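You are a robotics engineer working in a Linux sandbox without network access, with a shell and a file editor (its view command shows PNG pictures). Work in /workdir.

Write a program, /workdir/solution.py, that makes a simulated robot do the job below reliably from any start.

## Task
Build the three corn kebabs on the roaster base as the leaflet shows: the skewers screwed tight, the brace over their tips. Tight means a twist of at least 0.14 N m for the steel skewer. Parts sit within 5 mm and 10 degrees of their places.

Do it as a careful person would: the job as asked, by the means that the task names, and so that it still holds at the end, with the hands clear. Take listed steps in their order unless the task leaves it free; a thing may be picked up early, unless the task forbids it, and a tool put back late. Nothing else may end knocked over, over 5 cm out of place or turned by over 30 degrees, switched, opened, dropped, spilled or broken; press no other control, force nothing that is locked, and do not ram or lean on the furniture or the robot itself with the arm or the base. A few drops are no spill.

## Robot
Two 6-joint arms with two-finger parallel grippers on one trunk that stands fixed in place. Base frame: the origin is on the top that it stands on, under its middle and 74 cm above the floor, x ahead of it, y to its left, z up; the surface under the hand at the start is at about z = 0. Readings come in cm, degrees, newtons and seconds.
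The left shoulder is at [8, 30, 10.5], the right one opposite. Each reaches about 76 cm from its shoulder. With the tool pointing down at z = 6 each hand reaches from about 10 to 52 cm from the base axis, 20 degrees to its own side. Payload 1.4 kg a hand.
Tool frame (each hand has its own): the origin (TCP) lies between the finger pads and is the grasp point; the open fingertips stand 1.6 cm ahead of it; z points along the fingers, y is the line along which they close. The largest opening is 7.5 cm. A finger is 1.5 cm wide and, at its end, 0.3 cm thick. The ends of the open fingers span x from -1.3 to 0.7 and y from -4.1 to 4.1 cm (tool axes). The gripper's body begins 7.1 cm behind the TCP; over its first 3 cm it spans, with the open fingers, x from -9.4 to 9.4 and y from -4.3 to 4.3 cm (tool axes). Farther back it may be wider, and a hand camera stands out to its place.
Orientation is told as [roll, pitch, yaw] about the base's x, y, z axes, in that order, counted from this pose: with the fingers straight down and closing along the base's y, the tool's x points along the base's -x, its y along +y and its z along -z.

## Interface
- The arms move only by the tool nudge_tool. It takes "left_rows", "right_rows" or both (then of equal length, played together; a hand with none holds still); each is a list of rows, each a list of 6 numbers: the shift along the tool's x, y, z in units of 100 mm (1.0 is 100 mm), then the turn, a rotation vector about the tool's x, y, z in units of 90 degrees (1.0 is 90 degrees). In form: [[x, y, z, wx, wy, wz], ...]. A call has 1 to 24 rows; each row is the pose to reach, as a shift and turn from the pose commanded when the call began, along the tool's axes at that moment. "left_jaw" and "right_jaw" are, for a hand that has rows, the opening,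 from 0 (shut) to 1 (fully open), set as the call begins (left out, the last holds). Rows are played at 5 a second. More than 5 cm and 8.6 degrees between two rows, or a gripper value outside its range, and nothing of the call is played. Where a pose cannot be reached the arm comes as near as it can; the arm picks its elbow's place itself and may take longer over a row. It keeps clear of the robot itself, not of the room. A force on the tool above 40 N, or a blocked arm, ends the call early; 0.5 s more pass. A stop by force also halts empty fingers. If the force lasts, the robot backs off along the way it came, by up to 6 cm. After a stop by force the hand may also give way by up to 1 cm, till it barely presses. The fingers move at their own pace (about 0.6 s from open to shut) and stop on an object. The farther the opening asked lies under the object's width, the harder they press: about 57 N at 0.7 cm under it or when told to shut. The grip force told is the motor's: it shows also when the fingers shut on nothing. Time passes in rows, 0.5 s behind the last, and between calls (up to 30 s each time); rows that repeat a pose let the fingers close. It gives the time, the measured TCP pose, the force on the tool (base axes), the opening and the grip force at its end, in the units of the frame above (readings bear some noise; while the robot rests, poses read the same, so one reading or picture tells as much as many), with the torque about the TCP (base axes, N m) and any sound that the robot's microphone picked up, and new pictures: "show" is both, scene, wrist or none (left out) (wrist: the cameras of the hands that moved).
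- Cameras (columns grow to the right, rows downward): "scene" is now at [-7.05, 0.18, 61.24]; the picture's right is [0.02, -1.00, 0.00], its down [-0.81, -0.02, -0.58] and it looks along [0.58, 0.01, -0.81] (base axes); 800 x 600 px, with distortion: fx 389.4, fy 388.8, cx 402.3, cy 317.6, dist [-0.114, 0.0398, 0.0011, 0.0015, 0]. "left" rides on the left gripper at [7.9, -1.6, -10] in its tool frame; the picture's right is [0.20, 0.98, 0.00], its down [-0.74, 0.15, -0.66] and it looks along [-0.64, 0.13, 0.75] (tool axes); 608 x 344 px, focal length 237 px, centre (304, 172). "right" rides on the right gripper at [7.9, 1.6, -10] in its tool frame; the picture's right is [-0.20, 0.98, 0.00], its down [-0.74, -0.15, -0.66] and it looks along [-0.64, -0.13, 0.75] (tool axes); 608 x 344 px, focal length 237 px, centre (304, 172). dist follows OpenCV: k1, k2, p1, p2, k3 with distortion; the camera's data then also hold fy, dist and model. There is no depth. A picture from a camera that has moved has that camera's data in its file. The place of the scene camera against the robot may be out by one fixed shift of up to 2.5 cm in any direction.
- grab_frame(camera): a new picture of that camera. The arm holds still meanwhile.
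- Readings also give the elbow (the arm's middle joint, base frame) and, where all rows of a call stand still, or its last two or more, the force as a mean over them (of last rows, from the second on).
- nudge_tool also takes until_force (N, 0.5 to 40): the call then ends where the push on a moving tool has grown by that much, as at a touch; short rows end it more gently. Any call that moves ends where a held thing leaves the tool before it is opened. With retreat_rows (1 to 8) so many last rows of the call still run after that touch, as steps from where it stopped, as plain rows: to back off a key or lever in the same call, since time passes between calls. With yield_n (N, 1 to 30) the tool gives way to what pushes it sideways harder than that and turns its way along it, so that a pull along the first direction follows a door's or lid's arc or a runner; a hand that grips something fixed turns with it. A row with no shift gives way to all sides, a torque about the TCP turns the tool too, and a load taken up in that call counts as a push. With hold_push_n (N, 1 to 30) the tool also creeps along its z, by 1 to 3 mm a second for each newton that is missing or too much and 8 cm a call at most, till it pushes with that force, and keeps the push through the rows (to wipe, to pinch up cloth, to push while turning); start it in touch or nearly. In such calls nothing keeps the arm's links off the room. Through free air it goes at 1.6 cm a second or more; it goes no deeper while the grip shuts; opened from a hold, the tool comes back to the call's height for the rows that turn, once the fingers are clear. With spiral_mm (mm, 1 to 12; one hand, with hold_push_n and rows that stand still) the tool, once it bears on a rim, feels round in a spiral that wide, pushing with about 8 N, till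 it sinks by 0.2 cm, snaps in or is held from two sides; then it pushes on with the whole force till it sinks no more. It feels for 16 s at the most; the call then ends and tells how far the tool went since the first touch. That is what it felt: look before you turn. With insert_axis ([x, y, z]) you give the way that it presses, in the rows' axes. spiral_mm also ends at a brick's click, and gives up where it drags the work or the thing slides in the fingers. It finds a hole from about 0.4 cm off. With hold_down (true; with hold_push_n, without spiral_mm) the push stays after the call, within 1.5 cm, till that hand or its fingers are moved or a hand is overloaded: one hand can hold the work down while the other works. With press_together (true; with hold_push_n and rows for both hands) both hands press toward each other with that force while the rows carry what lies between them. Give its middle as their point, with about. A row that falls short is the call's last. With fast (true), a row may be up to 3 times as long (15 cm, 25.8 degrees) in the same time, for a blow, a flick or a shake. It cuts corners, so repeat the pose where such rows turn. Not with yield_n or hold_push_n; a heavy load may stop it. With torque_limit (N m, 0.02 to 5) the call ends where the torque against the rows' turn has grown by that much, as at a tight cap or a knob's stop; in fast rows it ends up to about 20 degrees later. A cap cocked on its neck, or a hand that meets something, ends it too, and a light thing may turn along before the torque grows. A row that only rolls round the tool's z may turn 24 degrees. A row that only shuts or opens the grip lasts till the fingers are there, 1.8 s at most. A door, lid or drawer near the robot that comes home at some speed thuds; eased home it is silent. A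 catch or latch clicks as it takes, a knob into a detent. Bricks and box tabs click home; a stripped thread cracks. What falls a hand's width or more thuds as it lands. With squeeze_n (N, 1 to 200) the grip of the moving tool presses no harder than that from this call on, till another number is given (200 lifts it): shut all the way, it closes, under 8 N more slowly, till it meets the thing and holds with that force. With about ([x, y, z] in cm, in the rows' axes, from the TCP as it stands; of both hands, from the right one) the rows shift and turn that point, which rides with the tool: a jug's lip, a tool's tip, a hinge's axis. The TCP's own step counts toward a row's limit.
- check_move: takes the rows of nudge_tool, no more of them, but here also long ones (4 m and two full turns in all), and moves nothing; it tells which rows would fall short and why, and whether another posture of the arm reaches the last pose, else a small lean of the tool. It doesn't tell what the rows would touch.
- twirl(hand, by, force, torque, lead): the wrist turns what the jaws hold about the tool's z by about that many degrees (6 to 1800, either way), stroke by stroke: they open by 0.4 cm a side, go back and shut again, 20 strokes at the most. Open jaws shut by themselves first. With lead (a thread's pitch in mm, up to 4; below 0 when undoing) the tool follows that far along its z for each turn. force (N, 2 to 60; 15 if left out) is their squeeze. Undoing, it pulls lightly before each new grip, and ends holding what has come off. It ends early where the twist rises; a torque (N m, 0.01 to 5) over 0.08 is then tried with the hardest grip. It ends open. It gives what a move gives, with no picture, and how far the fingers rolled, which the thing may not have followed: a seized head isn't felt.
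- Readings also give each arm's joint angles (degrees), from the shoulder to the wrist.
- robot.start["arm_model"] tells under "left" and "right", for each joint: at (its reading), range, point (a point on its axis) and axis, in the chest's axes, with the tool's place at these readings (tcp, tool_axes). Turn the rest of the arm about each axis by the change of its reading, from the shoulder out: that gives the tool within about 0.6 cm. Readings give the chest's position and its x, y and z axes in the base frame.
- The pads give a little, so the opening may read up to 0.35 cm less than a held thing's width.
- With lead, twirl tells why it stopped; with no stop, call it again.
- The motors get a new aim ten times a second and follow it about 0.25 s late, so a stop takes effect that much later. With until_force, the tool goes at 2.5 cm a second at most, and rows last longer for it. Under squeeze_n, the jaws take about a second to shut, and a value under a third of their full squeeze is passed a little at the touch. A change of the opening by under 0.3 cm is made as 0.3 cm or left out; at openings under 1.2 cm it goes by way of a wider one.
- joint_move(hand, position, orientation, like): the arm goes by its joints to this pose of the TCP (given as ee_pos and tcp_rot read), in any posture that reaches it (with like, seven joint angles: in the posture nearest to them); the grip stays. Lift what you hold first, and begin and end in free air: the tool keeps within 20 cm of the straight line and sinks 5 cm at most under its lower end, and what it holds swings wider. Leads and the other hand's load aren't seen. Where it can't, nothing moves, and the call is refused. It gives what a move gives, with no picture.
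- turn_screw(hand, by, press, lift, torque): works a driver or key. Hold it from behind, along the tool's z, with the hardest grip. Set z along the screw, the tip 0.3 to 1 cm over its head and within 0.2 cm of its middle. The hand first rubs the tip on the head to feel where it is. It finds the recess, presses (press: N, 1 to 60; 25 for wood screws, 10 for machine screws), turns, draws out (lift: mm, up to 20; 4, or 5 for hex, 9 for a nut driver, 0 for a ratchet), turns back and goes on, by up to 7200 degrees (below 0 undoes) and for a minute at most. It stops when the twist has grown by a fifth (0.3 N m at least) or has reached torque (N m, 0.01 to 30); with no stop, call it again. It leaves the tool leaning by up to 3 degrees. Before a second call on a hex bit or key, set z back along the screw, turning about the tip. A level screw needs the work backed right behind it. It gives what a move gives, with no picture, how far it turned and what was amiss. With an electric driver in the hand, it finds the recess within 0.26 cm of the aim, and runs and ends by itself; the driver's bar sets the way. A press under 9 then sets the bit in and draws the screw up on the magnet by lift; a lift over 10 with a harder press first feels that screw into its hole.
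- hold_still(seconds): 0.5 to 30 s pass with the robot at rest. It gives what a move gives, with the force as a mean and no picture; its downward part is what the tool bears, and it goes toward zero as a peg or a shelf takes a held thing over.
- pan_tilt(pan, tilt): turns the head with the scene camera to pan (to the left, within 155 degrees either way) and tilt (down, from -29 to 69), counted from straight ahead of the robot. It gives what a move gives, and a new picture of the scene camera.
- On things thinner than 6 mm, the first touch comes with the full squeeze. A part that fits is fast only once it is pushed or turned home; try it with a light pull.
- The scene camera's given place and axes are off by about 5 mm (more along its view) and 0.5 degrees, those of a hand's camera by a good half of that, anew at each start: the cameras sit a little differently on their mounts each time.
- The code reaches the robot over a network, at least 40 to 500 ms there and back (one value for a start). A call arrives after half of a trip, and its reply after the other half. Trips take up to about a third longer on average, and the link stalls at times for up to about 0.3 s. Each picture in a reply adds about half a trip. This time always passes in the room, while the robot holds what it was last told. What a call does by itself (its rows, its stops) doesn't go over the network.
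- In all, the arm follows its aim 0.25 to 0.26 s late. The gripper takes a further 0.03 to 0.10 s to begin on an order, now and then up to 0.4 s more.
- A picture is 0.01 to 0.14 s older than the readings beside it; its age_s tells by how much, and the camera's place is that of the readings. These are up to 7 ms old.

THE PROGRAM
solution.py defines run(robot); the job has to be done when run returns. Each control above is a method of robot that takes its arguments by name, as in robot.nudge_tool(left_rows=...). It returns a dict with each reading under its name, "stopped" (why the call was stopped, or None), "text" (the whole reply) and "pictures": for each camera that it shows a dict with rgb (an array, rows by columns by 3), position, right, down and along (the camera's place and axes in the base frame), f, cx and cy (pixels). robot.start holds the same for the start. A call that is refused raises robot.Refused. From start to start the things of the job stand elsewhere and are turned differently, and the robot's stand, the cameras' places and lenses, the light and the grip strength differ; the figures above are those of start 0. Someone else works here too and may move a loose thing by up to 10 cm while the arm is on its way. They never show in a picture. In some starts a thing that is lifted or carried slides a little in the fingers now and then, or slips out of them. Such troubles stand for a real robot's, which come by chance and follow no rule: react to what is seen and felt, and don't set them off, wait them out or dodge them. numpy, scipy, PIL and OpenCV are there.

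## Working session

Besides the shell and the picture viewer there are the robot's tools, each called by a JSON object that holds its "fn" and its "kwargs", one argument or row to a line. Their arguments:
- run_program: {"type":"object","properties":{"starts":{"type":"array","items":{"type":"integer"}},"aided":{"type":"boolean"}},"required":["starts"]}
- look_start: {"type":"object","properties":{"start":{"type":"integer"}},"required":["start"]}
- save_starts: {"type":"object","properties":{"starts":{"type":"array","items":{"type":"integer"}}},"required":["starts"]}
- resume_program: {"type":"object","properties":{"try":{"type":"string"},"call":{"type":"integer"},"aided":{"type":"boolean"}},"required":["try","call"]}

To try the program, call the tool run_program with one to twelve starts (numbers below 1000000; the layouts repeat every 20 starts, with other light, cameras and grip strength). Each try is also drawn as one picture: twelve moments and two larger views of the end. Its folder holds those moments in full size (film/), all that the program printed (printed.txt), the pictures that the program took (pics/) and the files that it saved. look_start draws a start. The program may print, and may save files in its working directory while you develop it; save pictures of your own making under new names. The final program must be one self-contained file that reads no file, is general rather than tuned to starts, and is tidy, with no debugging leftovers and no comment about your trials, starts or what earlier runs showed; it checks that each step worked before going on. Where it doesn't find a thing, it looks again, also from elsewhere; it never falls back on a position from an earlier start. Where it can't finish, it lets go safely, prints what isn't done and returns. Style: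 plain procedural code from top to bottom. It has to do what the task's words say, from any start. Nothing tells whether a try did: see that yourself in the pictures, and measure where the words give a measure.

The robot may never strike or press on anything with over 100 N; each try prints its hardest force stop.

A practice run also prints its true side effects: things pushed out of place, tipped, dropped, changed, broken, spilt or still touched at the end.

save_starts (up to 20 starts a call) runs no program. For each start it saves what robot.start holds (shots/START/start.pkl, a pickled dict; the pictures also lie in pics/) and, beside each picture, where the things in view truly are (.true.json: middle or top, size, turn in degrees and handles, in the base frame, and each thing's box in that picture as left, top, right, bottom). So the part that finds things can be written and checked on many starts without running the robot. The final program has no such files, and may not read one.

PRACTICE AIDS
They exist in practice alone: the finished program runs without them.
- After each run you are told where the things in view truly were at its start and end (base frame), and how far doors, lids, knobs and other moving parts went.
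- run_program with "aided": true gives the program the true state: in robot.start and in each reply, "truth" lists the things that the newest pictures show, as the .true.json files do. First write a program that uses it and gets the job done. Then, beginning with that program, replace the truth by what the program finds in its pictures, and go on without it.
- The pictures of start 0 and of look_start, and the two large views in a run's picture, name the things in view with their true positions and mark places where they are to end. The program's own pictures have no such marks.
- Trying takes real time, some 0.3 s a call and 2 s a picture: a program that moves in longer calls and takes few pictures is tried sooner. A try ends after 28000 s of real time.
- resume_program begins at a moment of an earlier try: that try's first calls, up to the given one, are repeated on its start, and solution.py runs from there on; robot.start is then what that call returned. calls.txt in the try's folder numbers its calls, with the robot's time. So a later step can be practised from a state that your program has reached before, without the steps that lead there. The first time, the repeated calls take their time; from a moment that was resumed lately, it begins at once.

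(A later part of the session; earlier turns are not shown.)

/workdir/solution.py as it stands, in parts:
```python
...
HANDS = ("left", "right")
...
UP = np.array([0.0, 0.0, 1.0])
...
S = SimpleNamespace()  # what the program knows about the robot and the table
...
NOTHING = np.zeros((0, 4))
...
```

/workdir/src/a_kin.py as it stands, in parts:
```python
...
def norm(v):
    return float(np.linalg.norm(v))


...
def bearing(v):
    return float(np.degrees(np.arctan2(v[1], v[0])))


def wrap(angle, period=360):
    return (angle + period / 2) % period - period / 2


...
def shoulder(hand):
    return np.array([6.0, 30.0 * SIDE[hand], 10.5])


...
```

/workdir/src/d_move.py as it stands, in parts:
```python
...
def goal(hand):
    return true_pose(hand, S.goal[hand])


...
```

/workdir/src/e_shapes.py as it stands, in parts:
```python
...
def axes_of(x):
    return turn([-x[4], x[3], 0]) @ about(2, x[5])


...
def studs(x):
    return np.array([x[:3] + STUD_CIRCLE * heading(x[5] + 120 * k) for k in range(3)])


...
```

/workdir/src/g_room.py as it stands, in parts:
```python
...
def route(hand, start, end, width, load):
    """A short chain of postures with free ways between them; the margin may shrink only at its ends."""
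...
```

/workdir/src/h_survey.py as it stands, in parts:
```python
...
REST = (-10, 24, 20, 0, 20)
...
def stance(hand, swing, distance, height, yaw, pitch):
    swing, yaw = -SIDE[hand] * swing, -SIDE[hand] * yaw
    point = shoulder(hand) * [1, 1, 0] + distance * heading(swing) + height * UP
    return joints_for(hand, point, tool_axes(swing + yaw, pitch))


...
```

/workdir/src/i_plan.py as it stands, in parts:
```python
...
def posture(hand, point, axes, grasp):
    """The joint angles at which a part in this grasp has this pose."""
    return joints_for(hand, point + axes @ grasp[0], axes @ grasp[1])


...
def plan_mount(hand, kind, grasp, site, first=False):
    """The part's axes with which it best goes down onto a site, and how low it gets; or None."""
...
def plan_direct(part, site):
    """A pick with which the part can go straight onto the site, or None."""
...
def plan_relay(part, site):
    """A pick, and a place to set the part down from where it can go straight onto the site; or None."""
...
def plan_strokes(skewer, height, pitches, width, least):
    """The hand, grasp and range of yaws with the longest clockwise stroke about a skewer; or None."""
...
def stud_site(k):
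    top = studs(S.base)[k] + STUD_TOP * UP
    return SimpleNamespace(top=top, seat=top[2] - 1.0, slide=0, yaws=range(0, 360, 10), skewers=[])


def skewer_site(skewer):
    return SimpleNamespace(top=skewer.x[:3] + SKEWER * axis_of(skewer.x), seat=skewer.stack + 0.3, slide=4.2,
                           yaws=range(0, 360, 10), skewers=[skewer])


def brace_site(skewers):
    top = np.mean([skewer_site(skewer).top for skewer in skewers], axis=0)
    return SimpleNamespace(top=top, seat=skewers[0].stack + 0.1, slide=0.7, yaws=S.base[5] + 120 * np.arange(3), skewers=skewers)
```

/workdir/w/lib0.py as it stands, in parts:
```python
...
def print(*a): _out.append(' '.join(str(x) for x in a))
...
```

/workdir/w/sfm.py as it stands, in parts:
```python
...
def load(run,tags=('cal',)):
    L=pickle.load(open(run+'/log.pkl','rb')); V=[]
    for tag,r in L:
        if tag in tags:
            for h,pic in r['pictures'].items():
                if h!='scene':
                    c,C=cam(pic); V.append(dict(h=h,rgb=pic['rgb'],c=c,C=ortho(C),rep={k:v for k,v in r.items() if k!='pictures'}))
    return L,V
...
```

```bash
cd /workdir && cat src/g_room.py src/h_survey.py src/i_plan.py; cat w/build.py w/devlog.py w/dev.py
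```

```text
# ---------------------------------------------------------------- keeping clear of things

def balls(points, radius):
    """Obstacles are balls: rows of a middle and a radius."""
    points = np.reshape(points, (-1, 3))
    return np.c_[points, np.full(len(points), radius)]


NOTHING = np.zeros((0, 4))
PART_BALLS = {
    "skewer": np.vstack([balls(0.95 * UP, 1.4), balls(np.linspace(2.4 * UP, 13.3 * UP, 22), 0.25)]),
    "brace": np.vstack([balls(np.vstack(BRACE_PLATE)[::3] - 0.15 * UP, 0.2), balls(UP, 0.9), balls(3.1 * UP, 1.3)]),
    **{kind: np.vstack([balls(arc(radius - 0.5, 0, 330, 12) + z * UP, 0.5) for z in (0.5, height - 0.5)]
                       + [balls(height / 2 * UP, height / 2)]) for kind, (radius, height) in ROUNDS.items()}}
ROBOT_BALLS = np.vstack([balls(np.linspace([6, y, 2], [6, y, 12], 4), 4.5) for y in (30, -30)]
                        + [balls(np.linspace([-1, 0, 2], [-6, 0, 60], 16), 5)])
BODY_CORNERS = np.vstack([part.points for part in BODY_PARTS])
FINGER_EDGES = np.vstack([np.linspace(part.points[:4], part.points[4:8], 6).reshape(-1, 3) for part in FINGER_PARTS])
JOINT_LEVERS = np.array([0.7, 0.7, 0.55, 0.4, 0.3, 0.2])  # cm for a degree


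def balls_of(part):
    own = PART_BALLS[part.kind]
    return np.c_[part.x[:3] + own[:, :3] @ axes_of(part.x).T, own[:, 3]]


def obstacles(hand, *without):
    """All that this hand could hit, but for the given parts."""
    other = HANDS[1 - HANDS.index(hand)]
    knots, (point, axes) = linkage(other, S.goal[other])[0], goal(other)
    arm = [balls(np.linspace(knots[:-1], knots[1:], 5), 6), balls(point + (BODY_CORNERS * mirror(other)) @ axes.T, 3)]
    parts = [balls_of(part) for part in S.loose + S.built if not any(part is thing for thing in without)]
    return np.vstack([ROBOT_BALLS, S.fixed] + arm + parts)


def above_ground(points):
    """How far points are from the table and the boards."""
    gaps = points[:, 2]
    for x in S.boards:
        outside = abs((points - [x[0], x[1], 0]) @ about(2, x[2]))[:, :2] - x[3:5]
        gaps = np.minimum(gaps, np.maximum(outside.max(1), points[:, 2] - BOARD))
    return gaps


def hull_gap(hull, points, radii):
    return ((points @ hull.equations[:, :3].T + hull.equations[:, 3]).max(1) - radii).min()


def clearance(hand, q, width, room, load=NOTHING):
    """How much more than the least safe gap the arm and its load (balls in tool axes) keep from everything."""
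    if joint_room(q) < 0.5:
        return -np.inf
    knots, (point, axes) = linkage(hand, q)[0], true_pose(hand, q)
    limbs = balls(np.vstack([np.linspace(knots[1], knots[2], 5), knots[3]]), 4.5)
    cargo = np.c_[point + load[:, :3] @ axes.T, load[:, 3]]
    spheres = np.vstack([limbs, cargo])
    gaps = [(cdist(spheres[:, :3], room[:, :3]) - spheres[:, 3:] - room[:, 3]).min(),
            (above_ground(spheres[:, :3]) - spheres[:, 3]).min()]
    near = np.vstack([room[cdist(room[:, :3], [point - 7 * axes[:, 2]])[:, 0] < 20],
                      balls(np.linspace(knots[0], knots[1], 5), 3.5)])
    local = (near[:, :3] - point) @ axes * mirror(hand)
    folded = np.c_[local[:, 0], abs(local[:, 1]) - width / 2, local[:, 2]]
    gaps += [hull_gap(part, local, near[:, 3]) - 0.5 for part in BODY_PARTS]
    gaps += [hull_gap(part, folded, near[:, 3]) - 0.2 for part in FINGER_PARTS]
    fingers = np.vstack([(FINGER_EDGES + [0, width / 2, 0]) * [1, side, 1] for side in (1, -1)])
    gaps += [above_ground(point + fingers @ axes.T).min() - 0.15,
             above_ground(point + (BODY_CORNERS * mirror(hand)) @ axes.T).min() - 0.5]
    return min(gaps)


def between(start, end):
    count = int(norm((end - start) * JOINT_LEVERS) / 1.5) + 2
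    return np.linspace(start, end, count + 1)[1:]


def waypoints(hand, start, end, chance):
    """Random postures near two postures, and high above the way between them."""
    first, last = forward(hand, start)[0], forward(hand, end)[0]
    postures = [q + chance.normal(0, 3, 6) / JOINT_LEVERS for q in (start, end) for _ in range(8)]
    for _ in range(40):
        point = first + (last - first) * chance.uniform(-0.1, 1.1) + chance.normal(0, 4, 3)
        point[2] = chance.uniform(8, 34)
        yaw = bearing(point - shoulder(hand)) + chance.uniform(-50, 50)
        postures.append(joints_for(hand, point, tool_axes(yaw, chance.uniform(0, 60))))
    return postures


def route(hand, start, end, width, load):
    """A short chain of postures with free ways between them; the margin may shrink only at its ends."""
    room, chance = obstacles(hand), np.random.default_rng(0)
    ends = [(q, clearance(hand, q, width, room, load)) for q in (start, end)]

    def free(q):
        margin = min(1.5, *(gap - 0.15 + 0.1 * norm((q - posture) * JOINT_LEVERS) for posture, gap in ends))
        return clearance(hand, q, width, room, load) > margin

    nodes, passable = [start, end], {}
    for _ in range(5):
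        costs = cdist(nodes * JOINT_LEVERS, nodes * JOINT_LEVERS) + 8
        for _ in range(120):
            for edge in passable:
                costs[edge] = costs[edge[::-1]] = costs[edge] if passable[edge] else np.inf
            before, chain = dijkstra(costs, indices=1, return_predecessors=True)[1], [0]
            if before[0] < 0:
                break
            while chain[-1] != 1:
                chain.append(before[chain[-1]])
            for edge in zip(chain, chain[1:]):
                if edge not in passable:
                    passable[edge] = all(map(free, chance.permutation(between(nodes[edge[0]], nodes[edge[1]]))))
                if not passable[edge]:
                    break
            else:
                return [nodes[k] for k in chain[1:]]
        nodes = list(nodes) + list(filter(free, waypoints(hand, start, end, chance)))
    raise Trouble(f"the {hand} hand finds no free way")


def travel(hand, end, width=None):
    """Takes the hand, with what it holds, round all obstacles to a posture."""
    held = S.held[hand]
    load = NOTHING if held is None else np.c_[(PART_BALLS[held.kind][:, :3] - held.grasp[0]) @ held.grasp[1],
                                              PART_BALLS[held.kind][:, 3]]
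    for q in route(hand, S.goal[hand], end, max(opening(hand), width or 0), load):
        stopped = follow(hand, between(S.goal[hand], q), step=4 if held is None else 3, jaw=width)
        if stopped:
            raise Trouble(f"the {hand} hand was stopped on its way: {stopped}")

# ---------------------------------------------------------------- looking over the table

# Where a hand looks from: bearing (inward) and distance from its foot, height, yaw (inward) and pitch.
REST = (-10, 24, 20, 0, 20)
SURVEY = [(-35, 24, 16, 0, 0), (-35, 34, 20, 10, 22), (-20, 26, 17, -70, 10), (-15, 16, 12.5, 0, -15),
          (0, 23, 16.5, 0, 0), (0, 33, 20, 0, 20), (15, 37, 20.5, -40, 30), (10, 25, 17, 80, 15),
          (25, 42, 20.5, 20, 35), (30, 30, 26, -20, 30), (42, 40, 20, -25, 32), (47, 33, 18.5, 30, 18),
          (35, 25, 16, -60, 0), (50, 17, 12.5, 10, -12)]


def stance(hand, swing, distance, height, yaw, pitch):
    swing, yaw = -SIDE[hand] * swing, -SIDE[hand] * yaw
    point = shoulder(hand) * [1, 1, 0] + distance * heading(swing) + height * UP
    return joints_for(hand, point, tool_axes(swing + yaw, pitch))


def rising(hand, point, axes, height):
    """A path straight up; the fingers swing outward as far as the wrist needs it."""
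    path, outward = [], bearing(point - shoulder(hand))
    for z in np.linspace(point[2], height, int(abs(height - point[2])) + 2)[1:]:
        for _ in range(40):
            q = joints_for(hand, np.r_[point[:2], z], axes)
            if joint_room(q) > 2:
                break
            axes = turn(2 * heading(outward - 90)) @ axes
        path.append(q)
    return path


def survey():
    """Pictures from many postures of both arms, and from the head with the arms here and there."""
    for hand in HANDS:
        follow(hand, rising(hand, *goal(hand), 20), step=2.5)
        follow(hand, [stance(hand, *REST)])
    views = [look("scene")]
    for hand in HANDS:
        for number, place in enumerate(SURVEY + [REST]):
            follow(hand, [stance(hand, *place)], step=4.5)
            views.append(look(hand))
            if number in (1, 12):
                views.append(look("scene"))
    return views

# ---------------------------------------------------------------- planning grasps
# A grasp is the tool's pose in the axes of the part. A site is where a part is to go on.

PAD = np.array([-0.15, 0, 0.8])  # the point of the finger pads through which a part's axis runs
WIDTHS = {"skewer": 2 * ROD, "brace": 2 * KNOB_RADIUS, **{kind: 2 * radius + 0.1 for kind, (radius, _) in ROUNDS.items()}}
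PLAY = 1.6  # how much wider than a part the fingers open round it
HOVER = 1.3  # how far above its site a part is lined up


def grasp_at(height, pitch, spin=0.0):
    axes = tool_axes(spin, pitch)
    return height * UP - axes @ PAD, axes


def grasp_height(kind, pitch):
    """Rounds are held as low as the fingertips allow, skewers so that the camera sees the nut."""
    cosine, sine = np.cos(np.radians(pitch)), abs(np.sin(np.radians(pitch)))
    if kind in ROUNDS:
        return 0.8 * cosine + 1.05 * sine + 0.25
    return 3.3 if kind == "brace" else float(np.clip(4.6 / max(sine, 0.1), 7.0, 9.0))


def posture(hand, point, axes, grasp):
    """The joint angles at which a part in this grasp has this pose."""
    return joints_for(hand, point + axes @ grasp[0], axes @ grasp[1])


def ease(q):
    """How comfortable a posture is."""
    return min(joint_room(q), 15) / 30 - abs(q[5]) / 200 - abs(q[4]) / 200


def way_in(hand, q, width, room):
    """A posture a little way off, from which the open hand has a straight way to this one."""
    point, axes = true_pose(hand, q)
    back = unit(axes[:, 0] * [1, 1, 0])
    for up, aside in ((4.5, 0), (4, 3), (4, -3), (8.5, 0), (1.5, 5), (3, -7), (1.5, -7), (6, -5), (6, 5)):
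        path = line(hand, (point, axes), (point + up * UP + aside * back, axes))
        if (joint_room(path[-1]) > 2 and min(clearance(hand, path[-1], w, room) for w in (0, width)) > 0.7
                and all(clearance(hand, q, width, room) > 0 for q in path)):
            return path[-1]
    return None


def picks(hand, part, pitch):
    """Yields ways to take hold of a part with the fingers at this pitch to its axis, best first."""
    room, others, options = obstacles(hand), obstacles(hand, part), []
    places = [part.x]
    if part.kind in ROUNDS and axis_of(part.x)[2] < 0.5:
        places.append(place_of(part.x[:3] + axis_of(part.x) * ROUNDS[part.kind][1], axes_of(part.x) @ about(0, 180)))
    for x, spin in product(places, range(0, 360, 10)):
        for higher, play in ((0, PLAY), (0, 1.0), (0.35, 1.0)):
            grasp = grasp_at(grasp_height(part.kind, pitch) + higher, pitch, spin)
            q, width = posture(hand, x[:3], axes_of(x), grasp), WIDTHS[part.kind] + play
            if joint_room(q) > 3 and clearance(hand, q, width, room) > 0:
                lifted = posture(hand, x[:3] + UP, axes_of(x), grasp)
                score = min(clearance(hand, lifted, width, others), 1) + ease(q) + play / 2 - higher
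                options.append(SimpleNamespace(hand=hand, part=part, x=x, grasp=grasp, q=q, width=width, score=score))
                break
    for option in sorted(options, key=lambda option: -option.score):
        if clearance(hand, posture(hand, option.x[:3] + 2.5 * UP, axes_of(option.x), option.grasp), 0, others) > 0:
            option.entry = way_in(hand, option.q, option.width, room)
            if option.entry is not None:
                yield option


def plan_mount(hand, kind, grasp, site, first=False):
    """The part's axes with which it best goes down onto a site, and how low it gets; or None."""
    room, width, best = obstacles(hand), WIDTHS[kind] + 1.2, None
    heights = np.linspace(site.top[2] + HOVER, site.seat, int(2 * (site.top[2] + HOVER - site.seat)) + 2)
    for yaw in site.yaws:
        path, gaps = [posture(hand, np.r_[site.top[:2], heights[0]], about(2, yaw), grasp)], []
        while joint_room(path[-1]) > 3 and len(gaps) < len(heights):
            gaps.append(clearance(hand, path[-1], width, room))
            if gaps[-1] < 0:
                gaps.pop()
                break
            path.append(posture(hand, np.r_[site.top[:2], heights[min(len(gaps), len(heights) - 1)]], about(2, yaw), grasp))
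        if gaps and heights[len(gaps) - 1] <= site.seat + site.slide + 0.01:
            low = heights[len(gaps) - 1]
            score = ease(path[0]) + min(gaps[0], 2) / 2 + min(np.median(gaps), 1) - 0.4 * low
            if best is None or score > best.score:
                best = SimpleNamespace(axes=about(2, yaw), low=low, score=score)
            if first:
                break
    return best


def nearer_first(point):
    return sorted(HANDS, key=lambda hand: norm(point - shoulder(hand)))


def plan_direct(part, site):
    """A pick with which the part can go straight onto the site, or None."""
    pitches = (30, 35, 25, 40, 44, 20) if axis_of(part.x)[2] > 0.5 else (65, 58, 72)
    for pitch, hand in product(pitches, nearer_first(part.x[:3])):
        for pick in picks(hand, part, pitch):
            if plan_mount(hand, part.kind, pick.grasp, site, True):
                return pick
            if part.kind != "brace":
                break
    return None


def free_spots(part):
    """Level places with room all round, those in front of the base first."""
    points = lattice((14, 2), (44, 2), 0) + [28, 0, 0]
    room = np.vstack([obstacles(hand, part) for hand in HANDS])
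    room = room[room[:, 2] - room[:, 3] < 4]
    reach = abs(PART_BALLS[part.kind][:, :2]).max() + 1.5
    for point in sorted(points, key=lambda point: norm(point - S.base[:3] + [16, 0, 0])):
        levels = 3 - above_ground(point + np.vstack([arc(reach), np.zeros(3)]) + 3 * UP)
        on_board = above_ground(point + np.vstack([arc(reach), np.zeros(3)]) + 0.5 * UP) < 0
        if (on_board.all() or not on_board.any()) and (cdist([point[:2]], room[:, :2]) - room[:, 3]).min() > reach + 1.5:
            yield point + BOARD * on_board[0] * UP


def plan_put(hand, part, grasp, spot):
    """Yields places at the spot where a part in this grasp can be let go, upright or on its side."""
    room, spin = obstacles(hand, part), bearing(grasp[1][:, 1]) - 90
    outward = bearing(spot - shoulder(hand))
    for lying, swing in product((0, 90) if part.kind in ROUNDS else (0,), (0, -30, 30, -60, 60, -90, 90, 180)):
        axes = about(2, outward + swing) @ about(1, lying) @ about(2, -spin)
        x = place_of(spot + UP * (ROUNDS[part.kind][0] if lying else 0), axes)
        path = [posture(hand, x[:3] + z * UP, axes, grasp) for z in (0.1, 2, 4)]
        if all(joint_room(q) > 3 and clearance(hand, q, WIDTHS[part.kind] + 1.2, room) > 0 for q in path):
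            yield x


def plan_relay(part, site):
    """A pick, and a place to set the part down from where it can go straight onto the site; or None."""
    pitches = (20, 0, 35, -20, 10, -10, -30) if axis_of(part.x)[2] > 0.5 else (60, 75, 90)
    options = [pick for pitch, hand in product(pitches, nearer_first(part.x[:3])) for pick in islice(picks(hand, part, pitch), 1)]
    for spot in islice(free_spots(part), 0, 90, 3) if options else ():
        for pick in options[:4]:
            for x in islice(plan_put(pick.hand, part, pick.grasp, spot), 0, 5 if part.kind == "brace" or axis_of(part.x)[2] < 0.5 else 1):
                was, part.x = part.x, x
                onward = plan_direct(part, site)
                part.x = was
                if onward:
                    return pick, x
    return None


def plan_strokes(skewer, height, pitches, width, least):
    """The hand, grasp and range of yaws with the longest clockwise stroke about a skewer; or None."""
    options = []
    for hand, pitch in product(HANDS, pitches):
        room, grasp = obstacles(hand), grasp_at(height, pitch)
        yaws = np.arange(175, -180, -5) + bearing(skewer.x[:3] - shoulder(hand))
        path = [posture(hand, skewer.x[:3], about(2, yaw), grasp) for yaw in yaws]
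        free = [joint_room(q) > 3 and clearance(hand, q, width, room) > 0.15 for q in path]
        edges = np.flatnonzero(np.diff(np.r_[0, free, 0])).reshape(-1, 2)
        for first, end in edges[edges[:, 1] - edges[:, 0] > least / 5]:
            options.append(SimpleNamespace(hand=hand, grasp=grasp, yaws=yaws[first:end], path=path[first:end]))
    for option in sorted(options, key=lambda option: -len(option.yaws)):
        for option.door in np.argsort(abs(np.arange(len(option.yaws)) - len(option.yaws) / 2)):
            option.entry = way_in(option.hand, option.path[option.door], width, obstacles(option.hand))
            if option.entry is not None:
                return option
    return None


def stud_site(k):
    top = studs(S.base)[k] + STUD_TOP * UP
    return SimpleNamespace(top=top, seat=top[2] - 1.0, slide=0, yaws=range(0, 360, 10), skewers=[])


def skewer_site(skewer):
    return SimpleNamespace(top=skewer.x[:3] + SKEWER * axis_of(skewer.x), seat=skewer.stack + 0.3, slide=4.2,
                           yaws=range(0, 360, 10), skewers=[skewer])


def brace_site(skewers):
    top = np.mean([skewer_site(skewer).top for skewer in skewers], axis=0)
    return SimpleNamespace(top=top, seat=skewers[0].stack + 0.1, slide=0.7, yaws=S.base[5] + 120 * np.arange(3), skewers=skewers)
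# build.py final | build.py EXP.py|main [RUN CALL]
import sys,glob,re
a=sys.argv[1:]
parts=[open(f).read() for f in sorted(glob.glob('/workdir/src/[a-y]_*.py'))]
parts.append(open('/workdir/src/z_run.py' if a[0] in('final','main') else a[0]).read())
s='\n'.join(parts)
if a[0]=='final':
    s=''.join(l for l in s.splitlines(True) if '#dev' not in l)
else:
    rp=(glob.glob('/workdir/runs/%s_*'%a[1])[0]+'/log.pkl',int(a[2])) if len(a)>1 else ()
    s+='\nREPLAY=%r\n'%(rp,)+open('/workdir/w/devlog.py').read()
compile(s,'solution.py','exec')
open('/workdir/solution.py','w').write(s)

# ---------------------------------------------------------------- dev harness
import pickle, time, os, sys, traceback
np.set_printoptions(precision=2, suppress=True, linewidth=220)
NOTES = []
def note(*a):
    NOTES.append(' '.join(str(round(x, 3) if isinstance(x, float) else x) for x in a))
    if getattr(S, 'echo', 0): print(NOTES[-1])
def _pack(r):
    r = dict(r)
    r['pictures'] = {k: dict(p, rgb=cv2.imencode('.png', p['rgb'], [cv2.IMWRITE_PNG_COMPRESSION, 1])[1]) for k, p in (r.get('pictures') or {}).items()}
    return r
def _unpack(r):
    r = dict(r)
    r['pictures'] = {k: dict(p, rgb=cv2.imdecode(p['rgb'], 1)) for k, p in (r.get('pictures') or {}).items()}
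    return r
def load_log(path):
    out = []
    with open(path, 'rb') as f:
        while True:
            try: out.append(pickle.load(f))
            except EOFError: return out
class ReplayEnd(BaseException): pass
class Tape:
    def __init__(s, robot, replay=None, upto=0):
        s.robot, s.n, s.upto = robot, 0, upto
        s.old = load_log(replay) if replay else None
        s.f = open('log.pkl', 'wb') if robot else None
        s.Refused = robot.Refused if robot else KeyError
        s.start = _unpack(s.old[0][2]) if s.old else robot.start
        s.truth = s.start.get('truth')
        s.put(('start', {}, _pack(s.start)))
    def put(s, e):
        if s.f: pickle.dump(e, s.f); s.f.flush()
    def __getattr__(s, name):
        def call(**kw):
            s.n += 1
            if s.old and s.n <= s.upto:
                if s.n >= len(s.old): raise ReplayEnd()
                e = s.old[s.n]
                if e[0] != name: note('!!REPLAY MISMATCH', s.n, e[0], name); raise ReplayEnd()
                r = _unpack(e[2]); s.put(e)
            else:
                if not s.robot: raise ReplayEnd()
                r = getattr(s.robot, name)(**kw); s.put((name, kw, _pack(r)))
            if r.get('truth'): s.truth = r['truth']
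            if 'time' in r:
                hs = [h for h in HANDS if h + '_rows' in kw or kw.get('hand') == h]
                extra = [l for l in r['text'].split('\n') if l and not l.startswith(('time', 'left_', 'right_', 'chest', 'head', 'left joints', 'right joints', 'stopped', 'pictures'))]
                if extra or r['stopped'] or getattr(S, 'verbose', 0):
                    note('  #%d t%.0f' % (s.n, r['time']), name, *['%s %s F%s T%s w%.2f g%.0f' % (h[0], r[h + '_ee_pos'], r[h + '_ft_force'], r[h + '_wrist_torque'], r[h + '_width'], r[h + '_gripper_force']) for h in hs], r['stopped'] or '', *extra)
            return r
        return call
_run = run
def run(robot):
    t0 = time.process_time()
    try: _run(Tape(robot, *REPLAY))
    except ReplayEnd: note('replay end')
    except Exception:
        note(traceback.format_exc()); print(traceback.format_exc()[-600:])
    finally:
        note('cpu', time.process_time() - t0)
        if robot: open('out.txt', 'w').write('\n'.join(NOTES) + '\n')
import pickle,glob,sys,time
for f in sorted(glob.glob('/workdir/src/[a-y]_*.py')): exec(compile(open(f).read(),f,'exec'))
np.set_printoptions(precision=2,suppress=True,linewidth=200)
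note=print
def fresh(): S.fault={'left':USUAL_FAULT.copy(),'right':USUAL_FAULT.copy(),'scene':np.zeros(6)}
def rq(r,h): return inverse(h,np.array(r[h+'_ee_pos']),Rotation.from_euler('xyz',r[h+'_tcp_rot'],degrees=True).as_matrix()@TOOL_DOWN)
def overlay(v,curves,size=300,pad=1.3,gam=0.7,txt=''):
    U=project(v,np.vstack(curves));u=(U.min(0)+U.max(0))/2;s=size/((U.max(0)-U.min(0)).max()*pad)
    M=np.array([[s,0,size/2-u[0]*s],[0,s,size/2-u[1]*s]])
    im=cv2.warpAffine(v.image[...,::-1],M,(size,size),flags=cv2.INTER_CUBIC);im=((im/255.)**gam*255).astype(np.uint8)
    for p in (U-u)*s+size/2: cv2.circle(im,(int(round(p[0])),int(round(p[1]))),1,(255,0,255),-1)
    cv2.putText(im,txt,(2,12),0,.45,(255,0,0),1)
    return im
def sheet(ims,cols=6,out='/workdir/w/o.png'):
    ims=list(ims)
    while len(ims)%cols: ims.append(ims[0]*0)
    cv2.imwrite(out,np.vstack([np.hstack(ims[i:i+cols]) for i in range(0,len(ims),cols)]))
exec(open('/workdir/w/devlog.py').read().split('_run = run')[0].replace('def note(','def note2('))
def dataset(k,cal=True):
    """views of the survey of start k, truth"""
    d=sorted(glob.glob('/workdir/runs/01[012]_start%d'%k))[0];L=load_log(d+'/log.pkl');fresh();V=[];T=[];last=L[0][2]
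    for name,kw,r in L[1:]:
        if 'time' in r: last=r
        for t in r.get('truth') or []:
            if not any(t['name']==u['name'] and norm(np.array(t['centre'])-u['centre'])<1 for u in T): T.append(t)
        for h,p in _unpack(r)['pictures'].items():
            V.append(make_view(h,p,{g:(rq(last,g),last[g+'_width']) for g in HANDS}))
    if cal:
        S.fault,S.spots,poses=pickle.load(open('/workdir/w/cal/%d.pkl'%k,'rb'))
        for v,p in zip(V,poses): place_view(v);v.eye,v.axes,v.f=p
    return V,T
STARTS=[0,1,2]+list(range(4,20))

def crop(v,p,r,size=100):
    u=project(v,p);s=size/(2*r*v.f/((p-v.eye)@v.axes[:,2]))
    return cv2.warpAffine(v.image[...,::-1],np.array([[s,0,size/2-u[0]*s],[0,s,size/2-u[1]*s]]),(size,size),flags=cv2.INTER_CUBIC)
```

```bash
cd /workdir; cat w/a1.txt w/a2.txt; ps aux | grep python | head; ls w/cal | tr '\n' ' '; cat w/t9.py; cat w/e8.py; cat w/e7.py
```

```text
start 0 cpu 13.1 [3, 1, 6, 3, 3] 537 []
start 1 cpu 10.9 [3, 1, 6, 3, 3] 574 []
start 2 cpu 11.0 [3, 1, 6, 3, 3] 567 []
start 4 cpu 17.7 [3, 1, 6, 3, 3] 572 [('corn', 0.67, np.float64(0.78))]
start 5 cpu 17.1 [3, 1, 6, 3, 3] 547 [('sausage', 0.66, np.float64(0.82))]
start 6 cpu 14.3 [3, 1, 6, 3, 3] 534 []
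start 7 cpu 16.5 [3, 1, 6, 3, 4] 507 [('sausage', 0.66, np.float64(0.33))]
start 8 cpu 11.9 [3, 1, 6, 3, 3] 544 []
start 9 cpu 11.6 [3, 1, 6, 3, 3] 539 []
start 10 cpu 12.6 [3, 1, 6, 3, 3] 576 []
start 11 cpu 10.7 [3, 1, 6, 3, 3] 569 []
start 12 cpu 10.8 [3, 1, 6, 3, 3] 514 []
start 13 cpu 11.8 [3, 1, 6, 3, 3] 554 []
start 14 cpu 18.4 [3, 1, 6, 3, 3] 584 [('sausage', 0.67, np.float64(0.88))]
start 15 cpu 13.7 [3, 1, 6, 3, 3] 510 []
start 16 cpu 13.2 [3, 1, 6, 3, 3] 557 []
start 17 cpu 12.1 [3, 1, 6, 3, 3] 561 []
start 18 cpu 13.8 [3, 1, 6, 3, 3] 571 [('corn', 0.68, np.float64(0.85))]
start 19 cpu 11.7 [3, 1, 6, 3, 3] 567 []
agent     4129  0.0  0.0   4320  2664 ?        S    09:20   0:00 grep python
0.pkl 1.pkl 10.pkl 11.pkl 12.pkl 13.pkl 14.pkl 15.pkl 16.pkl 17.pkl 18.pkl 19.pkl 2.pkl 4.pkl 5.pkl 6.pkl 7.pkl 8.pkl 9.pkl M0.pkl M1.pkl M10.pkl M11.pkl M12.pkl M13.pkl M14.pkl M15.pkl M16.pkl M17.pkl M18.pkl M19.pkl M2.pkl M4.pkl M5.pkl M6.pkl M7.pkl M8.pkl M9.pkl P0.pkl P1.pkl P10.pkl P11.pkl P12.pkl P13.pkl P14.pkl P15.pkl P16.pkl P17.pkl P18.pkl P19.pkl P2.pkl P4.pkl P5.pkl P6.pkl P7.pkl P8.pkl P9.pkl T0.pkl T1.pkl T10.pkl T11.pkl T12.pkl T13.pkl T14.pkl T15.pkl T16.pkl T17.pkl T18.pkl T19.pkl T2.pkl T4.pkl T5.pkl T6.pkl T7.pkl T8.pkl T9.pkl an0.pkl an1.pkl an10.pkl an11.pkl an12.pkl an13.pkl an14.pkl an15.pkl an16.pkl an2.pkl an4.pkl an5.pkl an6.pkl an7.pkl an8.pkl an9.pkl lag.npy tr0.pkl tr1.pkl tr10.pkl tr11.pkl tr12.pkl tr13.pkl tr14.pkl tr15.pkl tr16.pkl tr2.pkl tr4.pkl tr5.pkl tr6.pkl tr7.pkl tr8.pkl tr9.pkl exec(open('w/dev.py').read())
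for k in map(int,sys.argv[1:]):
    V,T=dataset(k);t0=time.process_time();map_table(V);P=S.loose
    print('start',k,'cpu %.1f'%(time.process_time()-t0),[count(P,n) for n in SHAPES],len(S.fixed),[(p.kind,round(p.share,2),round(p.col,2)) for p in P if p.likeness<1.3])
    pickle.dump((S.fault,S.base,S.loose,S.boards,S.fixed),open('w/cal/M%d.pkl'%k,'wb'))
def see_skewer(h,x):
    v=look(h)
    x,s=search([v],skewer_shape,x,lattice((.8,.08),(.8,.08),0,0,0))
    x,q=fit([v],skewer_shape,x,[.3,.3,.15,.7,.7]);note('skewer',x,s,q);return x
def see_base(h,x):
    v=look(h)
    x,s=search([v],base_shape,x,lattice((.8,.1),(.8,.1),0,(4,1)))
    x,q=fit([v],base_shape,x,[.3,.3,.15,2]);note('base',x,s,q);return x
def run(robot):
    begin(robot); S.verbose=1
    S.fault=pickle.load(open('/workdir/w/fault0.pkl','rb'))
    h='right'
    p,R=goal(h)
    move(h,p+[0,0,3])
    move(h,[27,-18,18],tool_axes(20,25))
    base=np.array([32.3,-.3,0,-1])
    move(h,[27,-7,10],tool_axes(40,0));base=see_base(h,base)
    move(h,[29.6,-4.8,13],tool_axes(40,0));base=see_base(h,base)
    x=np.array([38,-18.4,1.2,0,0])
    R=tool_axes(15,0)
    move(h,[30,-20.5,12],R);x=see_skewer(h,x)
    move(h,x[:3]-3*heading(15)+[0,0,9.5],R);x=see_skewer(h,x)
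    move(h,x[:3]+[0,0,9.5],R,jaw=3);settle(h);x=see_skewer(h,x)
    move(h,x[:3]+[0,0,9.5],R);settle(h)
    grip(h,0,30,8);x=see_skewer(h,x)
    move(h,goal(h)[0]+[0,0,3],step=1.5);x=see_skewer(h,x+[0,0,3,0,0])
    p,R=pose(h);foot=R.T@(x[:3]-p);note('foot',foot,R.T@leaning(*x[3:]))
    st=studs(base)[2]
    R=tool_axes(40,0)
    move(h,st+[0,0,4.2]-R@foot,R);
    move(h,st+[0,0,2.8]-R@foot,R);settle(h,ahead=foot)
    p,R=pose(h);x=np.r_[p+R@foot,0,0];note('pred',x)
    x=see_skewer(h,x);base=see_base(h,base);note(studs(base))
    look('scene')
    def foot_now():
        p,R=pose(h);note('   foot',p+R@foot,'tcp',p,'yaw',bearing(-R[:,0]))
    move(h,goal(h)[0]+[.1,.1,-.2]);foot_now()
    for k in range(7):
        move(h,goal(h)[0]+[0,0,-.25]);foot_now()
    look(h)
    for k in range(4):
        S.reply=robot.twirl(hand=h,by=360,force=20,torque=0.16,lead=1.0);foot_now()
        look(h)
    S.command[h]=S.goal[h]=joints(h)
    def yaw():
        look(h);note('      TRUE',[(t['centre'],t['yaw']) for t in robot.truth if t['name']=='steel skewer' and abs(t['centre'][1])<9])
    def arc(a,**kw):
        p,R=goal(h);b=bearing(-pose(h)[1][:,0])
        move(h,p,about(2,-a)@R,**kw);note('      turned',b-bearing(-pose(h)[1][:,0]))
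    c=np.array([29.3,-4.78,0])
    move(h,c+[0,0,11],tool_axes(80,0),jaw=2);settle(h)
    arc(20,step=1);arc(20,step=1);arc(-40)
    for lim in (.12,.16,.2,.3):
        move(h,c+[0,0,11],tool_axes(80,0),jaw=2);settle(h)
        grip(h,0,200,6);note('limit',lim)
        arc(40,step=1,torque_limit=lim);yaw()
        grip(h,2)
    def yaw():
        note('      TRUE',[(t['centre'],t['yaw']) for t in robot.truth if t['name'] in('steel skewer','roaster base') and abs(t['centre'][1])<9])
    move(h,c+[0,0,10],tool_axes(-25,0),jaw=4.5)
    move(h,c+[0,0,9.5],tool_axes(-25,-22))
    move(h,c+[0,0,5],tool_axes(-25,-22));look(h)
    for lim in (.15,.2,.27,.35,.5,.7,1.):
        move(h,c+[0,0,3.6],tool_axes(-25,-22),jaw=4);settle(h)
        if lim==.15: look(h)
        grip(h,0,45,5);note('limit',lim)
        arc(20,step=.5,torque_limit=lim);yaw()
        grip(h,4,rows=2);yaw()
    look('scene')
def see_skewer(h,x):
    v=look(h)
    x,s=search([v],skewer_shape,x,lattice((.8,.08),(.8,.08),0,0,0))
    x,q=fit([v],skewer_shape,x,[.3,.3,.15,.7,.7]);note('skewer',x,s,q);return x
def see_base(h,x):
    v=look(h)
    x,s=search([v],base_shape,x,lattice((.8,.1),(.8,.1),0,(4,1)))
    x,q=fit([v],base_shape,x,[.3,.3,.15,2]);note('base',x,s,q);return x
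def run(robot):
    begin(robot); S.verbose=1
    S.fault=pickle.load(open('/workdir/w/fault0.pkl','rb'))
    h='right'
    p,R=goal(h)
    move(h,p+[0,0,3])
    move(h,[27,-18,18],tool_axes(20,25))
    base=np.array([32.3,-.3,0,-1])
    move(h,[27,-7,10],tool_axes(40,0));base=see_base(h,base)
    move(h,[29.6,-4.8,13],tool_axes(40,0));base=see_base(h,base)
    x=np.array([38,-18.4,1.2,0,0])
    R=tool_axes(15,0)
    move(h,[30,-20.5,12],R);x=see_skewer(h,x)
    move(h,x[:3]-3*heading(15)+[0,0,9.5],R);x=see_skewer(h,x)
    move(h,x[:3]+[0,0,9.5],R,jaw=3);settle(h);x=see_skewer(h,x)
    move(h,x[:3]+[0,0,9.5],R);settle(h)
    grip(h,0,30,8);x=see_skewer(h,x)
    move(h,goal(h)[0]+[0,0,3],step=1.5);x=see_skewer(h,x+[0,0,3,0,0])
    p,R=pose(h);foot=R.T@(x[:3]-p);note('foot',foot,R.T@leaning(*x[3:]))
    st=studs(base)[2]
    R=tool_axes(40,0)
    move(h,st+[0,0,4.2]-R@foot,R);
    move(h,st+[0,0,2.8]-R@foot,R);settle(h,ahead=foot)
    p,R=pose(h);x=np.r_[p+R@foot,0,0];note('pred',x)
    x=see_skewer(h,x);base=see_base(h,base);note(studs(base))
    look('scene')
    def foot_now():
        p,R=pose(h);note('   foot',p+R@foot,'tcp',p,'yaw',bearing(-R[:,0]))
    move(h,goal(h)[0]+[.1,.1,-.2]);foot_now()
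    for k in range(7):
        move(h,goal(h)[0]+[0,0,-.25]);foot_now()
    look(h)
    for k in range(4):
        S.reply=robot.twirl(hand=h,by=360,force=20,torque=0.16,lead=1.0);foot_now()
        look(h)
    S.command[h]=S.goal[h]=joints(h)
    def yaw():
        look(h);note('      TRUE',[(t['centre'],t['yaw']) for t in robot.truth if t['name']=='steel skewer' and abs(t['centre'][1])<9])
    def arc(a,**kw):
        p,R=goal(h);b=bearing(-pose(h)[1][:,0])
        move(h,p,about(2,-a)@R,**kw);note('      turned',b-bearing(-pose(h)[1][:,0]))
    c=np.array([29.3,-4.78,0])
    move(h,c+[0,0,11],tool_axes(80,0),jaw=2);settle(h)
    arc(20,step=1);arc(20,step=1);arc(-40)
    for lim in (.12,.16,.2,.3):
        move(h,c+[0,0,11],tool_axes(80,0),jaw=2);settle(h)
        grip(h,0,200,6);note('limit',lim)
        arc(40,step=1,torque_limit=lim);yaw()
        grip(h,2)
```

View /workdir/start0/pics/000_scene.png

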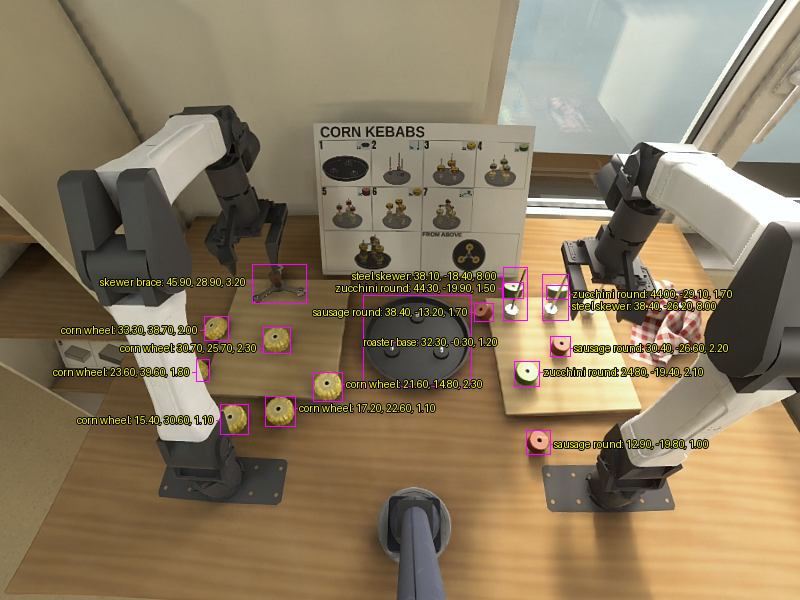

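```bash
cd /workdir && cat > w/p1.py <<'EOF'
exec(open('w/dev.py').read())
def setup(k):
    S.fault,S.base,S.loose,S.boards,S.fixed=pickle.load(open('w/cal/M%d.pkl'%k,'rb'))
    S.built=[];S.held={h:None for h in HANDS};S.goal={h:stance(h,*REST) for h in HANDS}
    S.loose=[p for p in S.loose if p.likeness>1.15]
def rm(p): S.loose=[q for q in S.loose if q is not p]
def load_of(kind,grasp): return np.c_[(PART_BALLS[kind][:, :3] - grasp[0]) @ grasp[1], PART_BALLS[kind][:, 3]]
def carry(kind,site):
    t0=time.process_time()
    c=sorted([p for p in S.loose if p.kind==kind],key=lambda p:norm(p.x[:3]-S.base[:3]))
    for p in c:
        pk=plan_direct(p,site)
        if pk: break
    if not pk:
        for p in c:
            r=plan_relay(p,site)
            if r: break
        if not r:
            print('   ',kind,'NO PLAN',[p.x for p in c]);rm(c[0]);return None
        print('   ',kind,'relay',r[0].hand,p.x,'->',r[1]);p.x=r[1];pk=plan_direct(p,site)
    t1=time.process_time()
    h=pk.hand;rest=S.goal[h]
    try:
        n1=len(route(h,rest,pk.entry,pk.width,NOTHING))
    except Trouble as e: n1='NOWAY'
    rm(p)
    m=plan_mount(h,kind,pk.grasp,site)
    up=posture(h,pk.x[:3]+2.5*UP,axes_of(pk.x),pk.grasp);hov=posture(h,site.top+HOVER*UP,m.axes,pk.grasp)
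    try:
        n2=len(route(h,up,hov,WIDTHS[kind],load_of(kind,pk.grasp)))
    except Trouble as e: n2='NOWAY'
    pitch=np.degrees(np.arccos(-pk.grasp[1][2,2]))
    print('   ',kind,h,p.x[:5],'pitch %.0f'%pitch,'w %.1f'%(pk.width-WIDTHS[kind]),'slide %.1f'%(m.low-site.seat),'yaw %.0f'%wrap(bearing(-(m.axes@pk.grasp[1])[:,0])),'routes',n1,n2,'cpu %.1f %.1f'%(t1-t0,time.process_time()-t1))
    return m
if __name__=='__main__':
  for k in map(int,sys.argv[1:]):
    setup(k);print('start',k,S.base)
    order=sorted(range(3),key=lambda i:-norm(studs(S.base)[i]-shoulder('right')))
    sk=[]
    for i in order:
        site=stud_site(i);carry('skewer',site)
        s=SimpleNamespace(kind='skewer',x=np.r_[site.top[:2],1.27,0,0,0],stack=3.2);S.built.append(s);sk.append(s)
        t0=time.process_time()
        a=plan_strokes(s,11,(0,15,30),2.0,40);b=plan_strokes(s,2.3,(-22,-30),4,15)
        f=lambda a:a and (a.hand,len(a.yaws)*5-5,int(a.yaws[0]),round(np.degrees(np.arccos(-a.grasp[1][2,2]))))
        print('      spin',f(a),'tight',f(b),'cpu %.1f'%(time.process_time()-t0))
    for kind in LAYERS:
        for s in sk:
            carry(kind,skewer_site(s))
            S.built.append(SimpleNamespace(kind=kind,x=np.r_[s.x[:2],s.stack,0,0,0]));s.stack+=ROUNDS[kind][1]
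    carry('brace',brace_site(sk))
    sys.stdout.flush()
EOF
export OMP_NUM_THREADS=1 OPENBLAS_NUM_THREADS=1; time timeout 500 python3 w/p1.py 0 1
```

```text
start 0 [32.25 -0.33  0.06  0.    0.   -0.89]
    skewer right [ 38.06 -18.43   1.25  -0.05  -0.25] pitch 30 w 1.6 slide 0.0 yaw 40 routes 1 2 cpu 0.1 0.2
      spin ('left', 150, 30, 30) tight ('left', 50, 80, 22) cpu 0.3
    skewer right [ 38.43 -26.23   1.21  -0.04   0.04] pitch 30 w 1.6 slide 0.0 yaw 50 routes 1 2 cpu 0.1 0.3
      spin ('left', 240, 72, 0) tight ('left', 80, -92, 22) cpu 0.4
    skewer right [ 38.83 -34.03   1.16   0.06   0.07] pitch 30 w 1.6 slide 0.0 yaw 40 routes 1 2 cpu 0.1 0.2
      spin ('right', 235, 161, 0) tight ('right', 75, -8, 22) cpu 0.4
    corn left [21.5  14.76  1.24  0.    0.  ] pitch 30 w 1.6 slide 2.4 yaw -40 routes 1 2 cpu 0.1 0.4
    corn left [30.62 25.7   1.24  0.    0.  ] pitch 30 w 1.6 slide 2.4 yaw -50 routes 1 2 cpu 0.1 0.5
    corn left [17.15 22.59  0.07  0.    0.  ] pitch 30 w 1.0 slide 1.9 yaw -60 routes 1 2 cpu 0.1 0.4
    zucchini right [ 24.8 -19.4   1.2   0.    0. ] pitch 30 w 1.6 slide 0.0 yaw 40 routes 1 2 cpu 0.1 0.4
    zucchini right [ 43.98 -19.97   0.7   20.7    0.42] pitch 30 w 1.6 slide 0.0 yaw 50 routes 1 2 cpu 0.1 0.4
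    zucchini right [ 43.54 -29.07   0.9   28.82   0.95] pitch 30 w 1.6 slide 0.0 yaw 40 routes 1 3 cpu 0.1 0.7
    sausage right [ 38.36 -13.84   1.03  -1.15  37.16] pitch 30 w 1.6 slide 0.0 yaw 40 routes 1 4 cpu 0.1 0.5
    sausage right [ 30.43 -26.59   1.21   0.     0.  ] pitch 30 w 1.6 slide 0.0 yaw 50 routes 1 2 cpu 0.1 0.3
    sausage right [ 12.87 -19.79   0.05   0.     0.  ] pitch 30 w 1.6 slide 0.0 yaw 40 routes 1 2 cpu 0.1 0.5
    corn left [33.23 38.18  0.97  0.83 26.88] pitch 30 w 1.6 slide 0.0 yaw -40 routes 1 2 cpu 0.6 0.4
    corn left [23.51 39.25  0.72  1.39 19.6 ] pitch 30 w 1.6 slide 0.0 yaw -50 routes 1 2 cpu 0.6 0.3
    corn relay left [15.34 30.5   0.08  0.    0.    0.  ] -> [  16.      0.      0.      0.      0.   -111.57]
    corn left [16.  0.  0.  0.  0.] pitch 30 w 1.6 slide 0.0 yaw -60 routes 2 2 cpu 1.3 0.4
    brace left [44.52 28.59  1.21  0.36 -0.13] pitch 30 w 1.6 slide 0.0 yaw -11 routes 1 3 cpu 0.1 0.3
start 1 [36.04  7.35  0.1   0.    0.   -0.67]
    skewer right [43.88 -8.81  1.27  0.41  0.11] pitch 30 w 1.6 slide 0.0 yaw 40 routes 2 1 cpu 0.1 0.1
      spin ('left', 170, 52, 15) tight ('left', 60, -102, 22) cpu 0.3
    skewer right [ 44.26 -16.58   1.28   0.05   0.2 ] pitch 30 w 1.6 slide 0.0 yaw 50 routes 1 2 cpu 0.1 0.1
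      spin ('left', 240, 81, 0) tight ('left', 95, -68, 22) cpu 0.3
    skewer right [ 44.67 -24.35   1.28  -0.08   0.04] pitch 30 w 1.6 slide 0.0 yaw 50 routes 1 2 cpu 0.1 0.1
      spin ('left', 200, 55, 15) tight ('left', 75, -99, 22) cpu 0.3
    corn left [29.   24.94  1.3   0.    0.  ] pitch 30 w 1.6 slide 2.4 yaw -40 routes 1 2 cpu 0.1 0.4
    corn left [45.12 24.74  1.14  0.    0.  ] pitch 30 w 1.6 slide 2.4 yaw -40 routes 1 2 cpu 0.1 0.4
    corn left [17.46 22.94  0.2   0.    0.  ] pitch 30 w 1.6 slide 2.4 yaw -50 routes 1 2 cpu 0.1 0.4
    zucchini right [49.43 -7.52  0.71 21.69  1.76] pitch 35 w 1.6 slide 0.0 yaw 50 routes 1 2 cpu 0.1 0.3
    zucchini right [ 29.96 -22.2    1.33   0.     0.  ] pitch 30 w 1.6 slide 0.0 yaw 50 routes 1 2 cpu 0.1 0.2
    zucchini right [ 51.54 -25.61  -0.04   0.     0.  ] pitch 30 w 1.6 slide 0.0 yaw 50 routes 2 2 cpu 0.1 0.4
    sausage right [ 36.26 -16.94   1.35   0.     0.  ] pitch 30 w 1.6 slide 0.0 yaw 40 routes 1 2 cpu 0.1 0.2
    sausage right [ 50.63 -17.17  -0.06   0.     0.  ] pitch 30 w 1.6 slide 0.0 yaw 50 routes 1 2 cpu 0.1 0.2
    sausage right [ 39.3  -24.7    1.28   0.     0.  ] pitch 30 w 1.6 slide 0.0 yaw 50 routes 1 2 cpu 0.1 0.3
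    corn left [34.61 36.09  1.22  0.    0.  ] pitch 30 w 1.6 slide 0.0 yaw -40 routes 1 2 cpu 0.1 0.3
    corn left [ 23.83  43.97   1.15 -27.02   3.12] pitch 30 w 1.6 slide 0.0 yaw -40 routes 1 2 cpu 0.1 0.3
    corn left [35.43 48.79  0.89  4.44 25.23] pitch 30 w 1.6 slide 0.0 yaw -50 routes 1 2 cpu 0.1 0.3
    brace left [49.98 39.98  1.12  0.23  0.05] pitch 30 w 1.6 slide 0.0 yaw -1 routes 1 2 cpu 0.1 0.1
real	0m17.949s
user	0m17.318s
sys	0m0.089s
```

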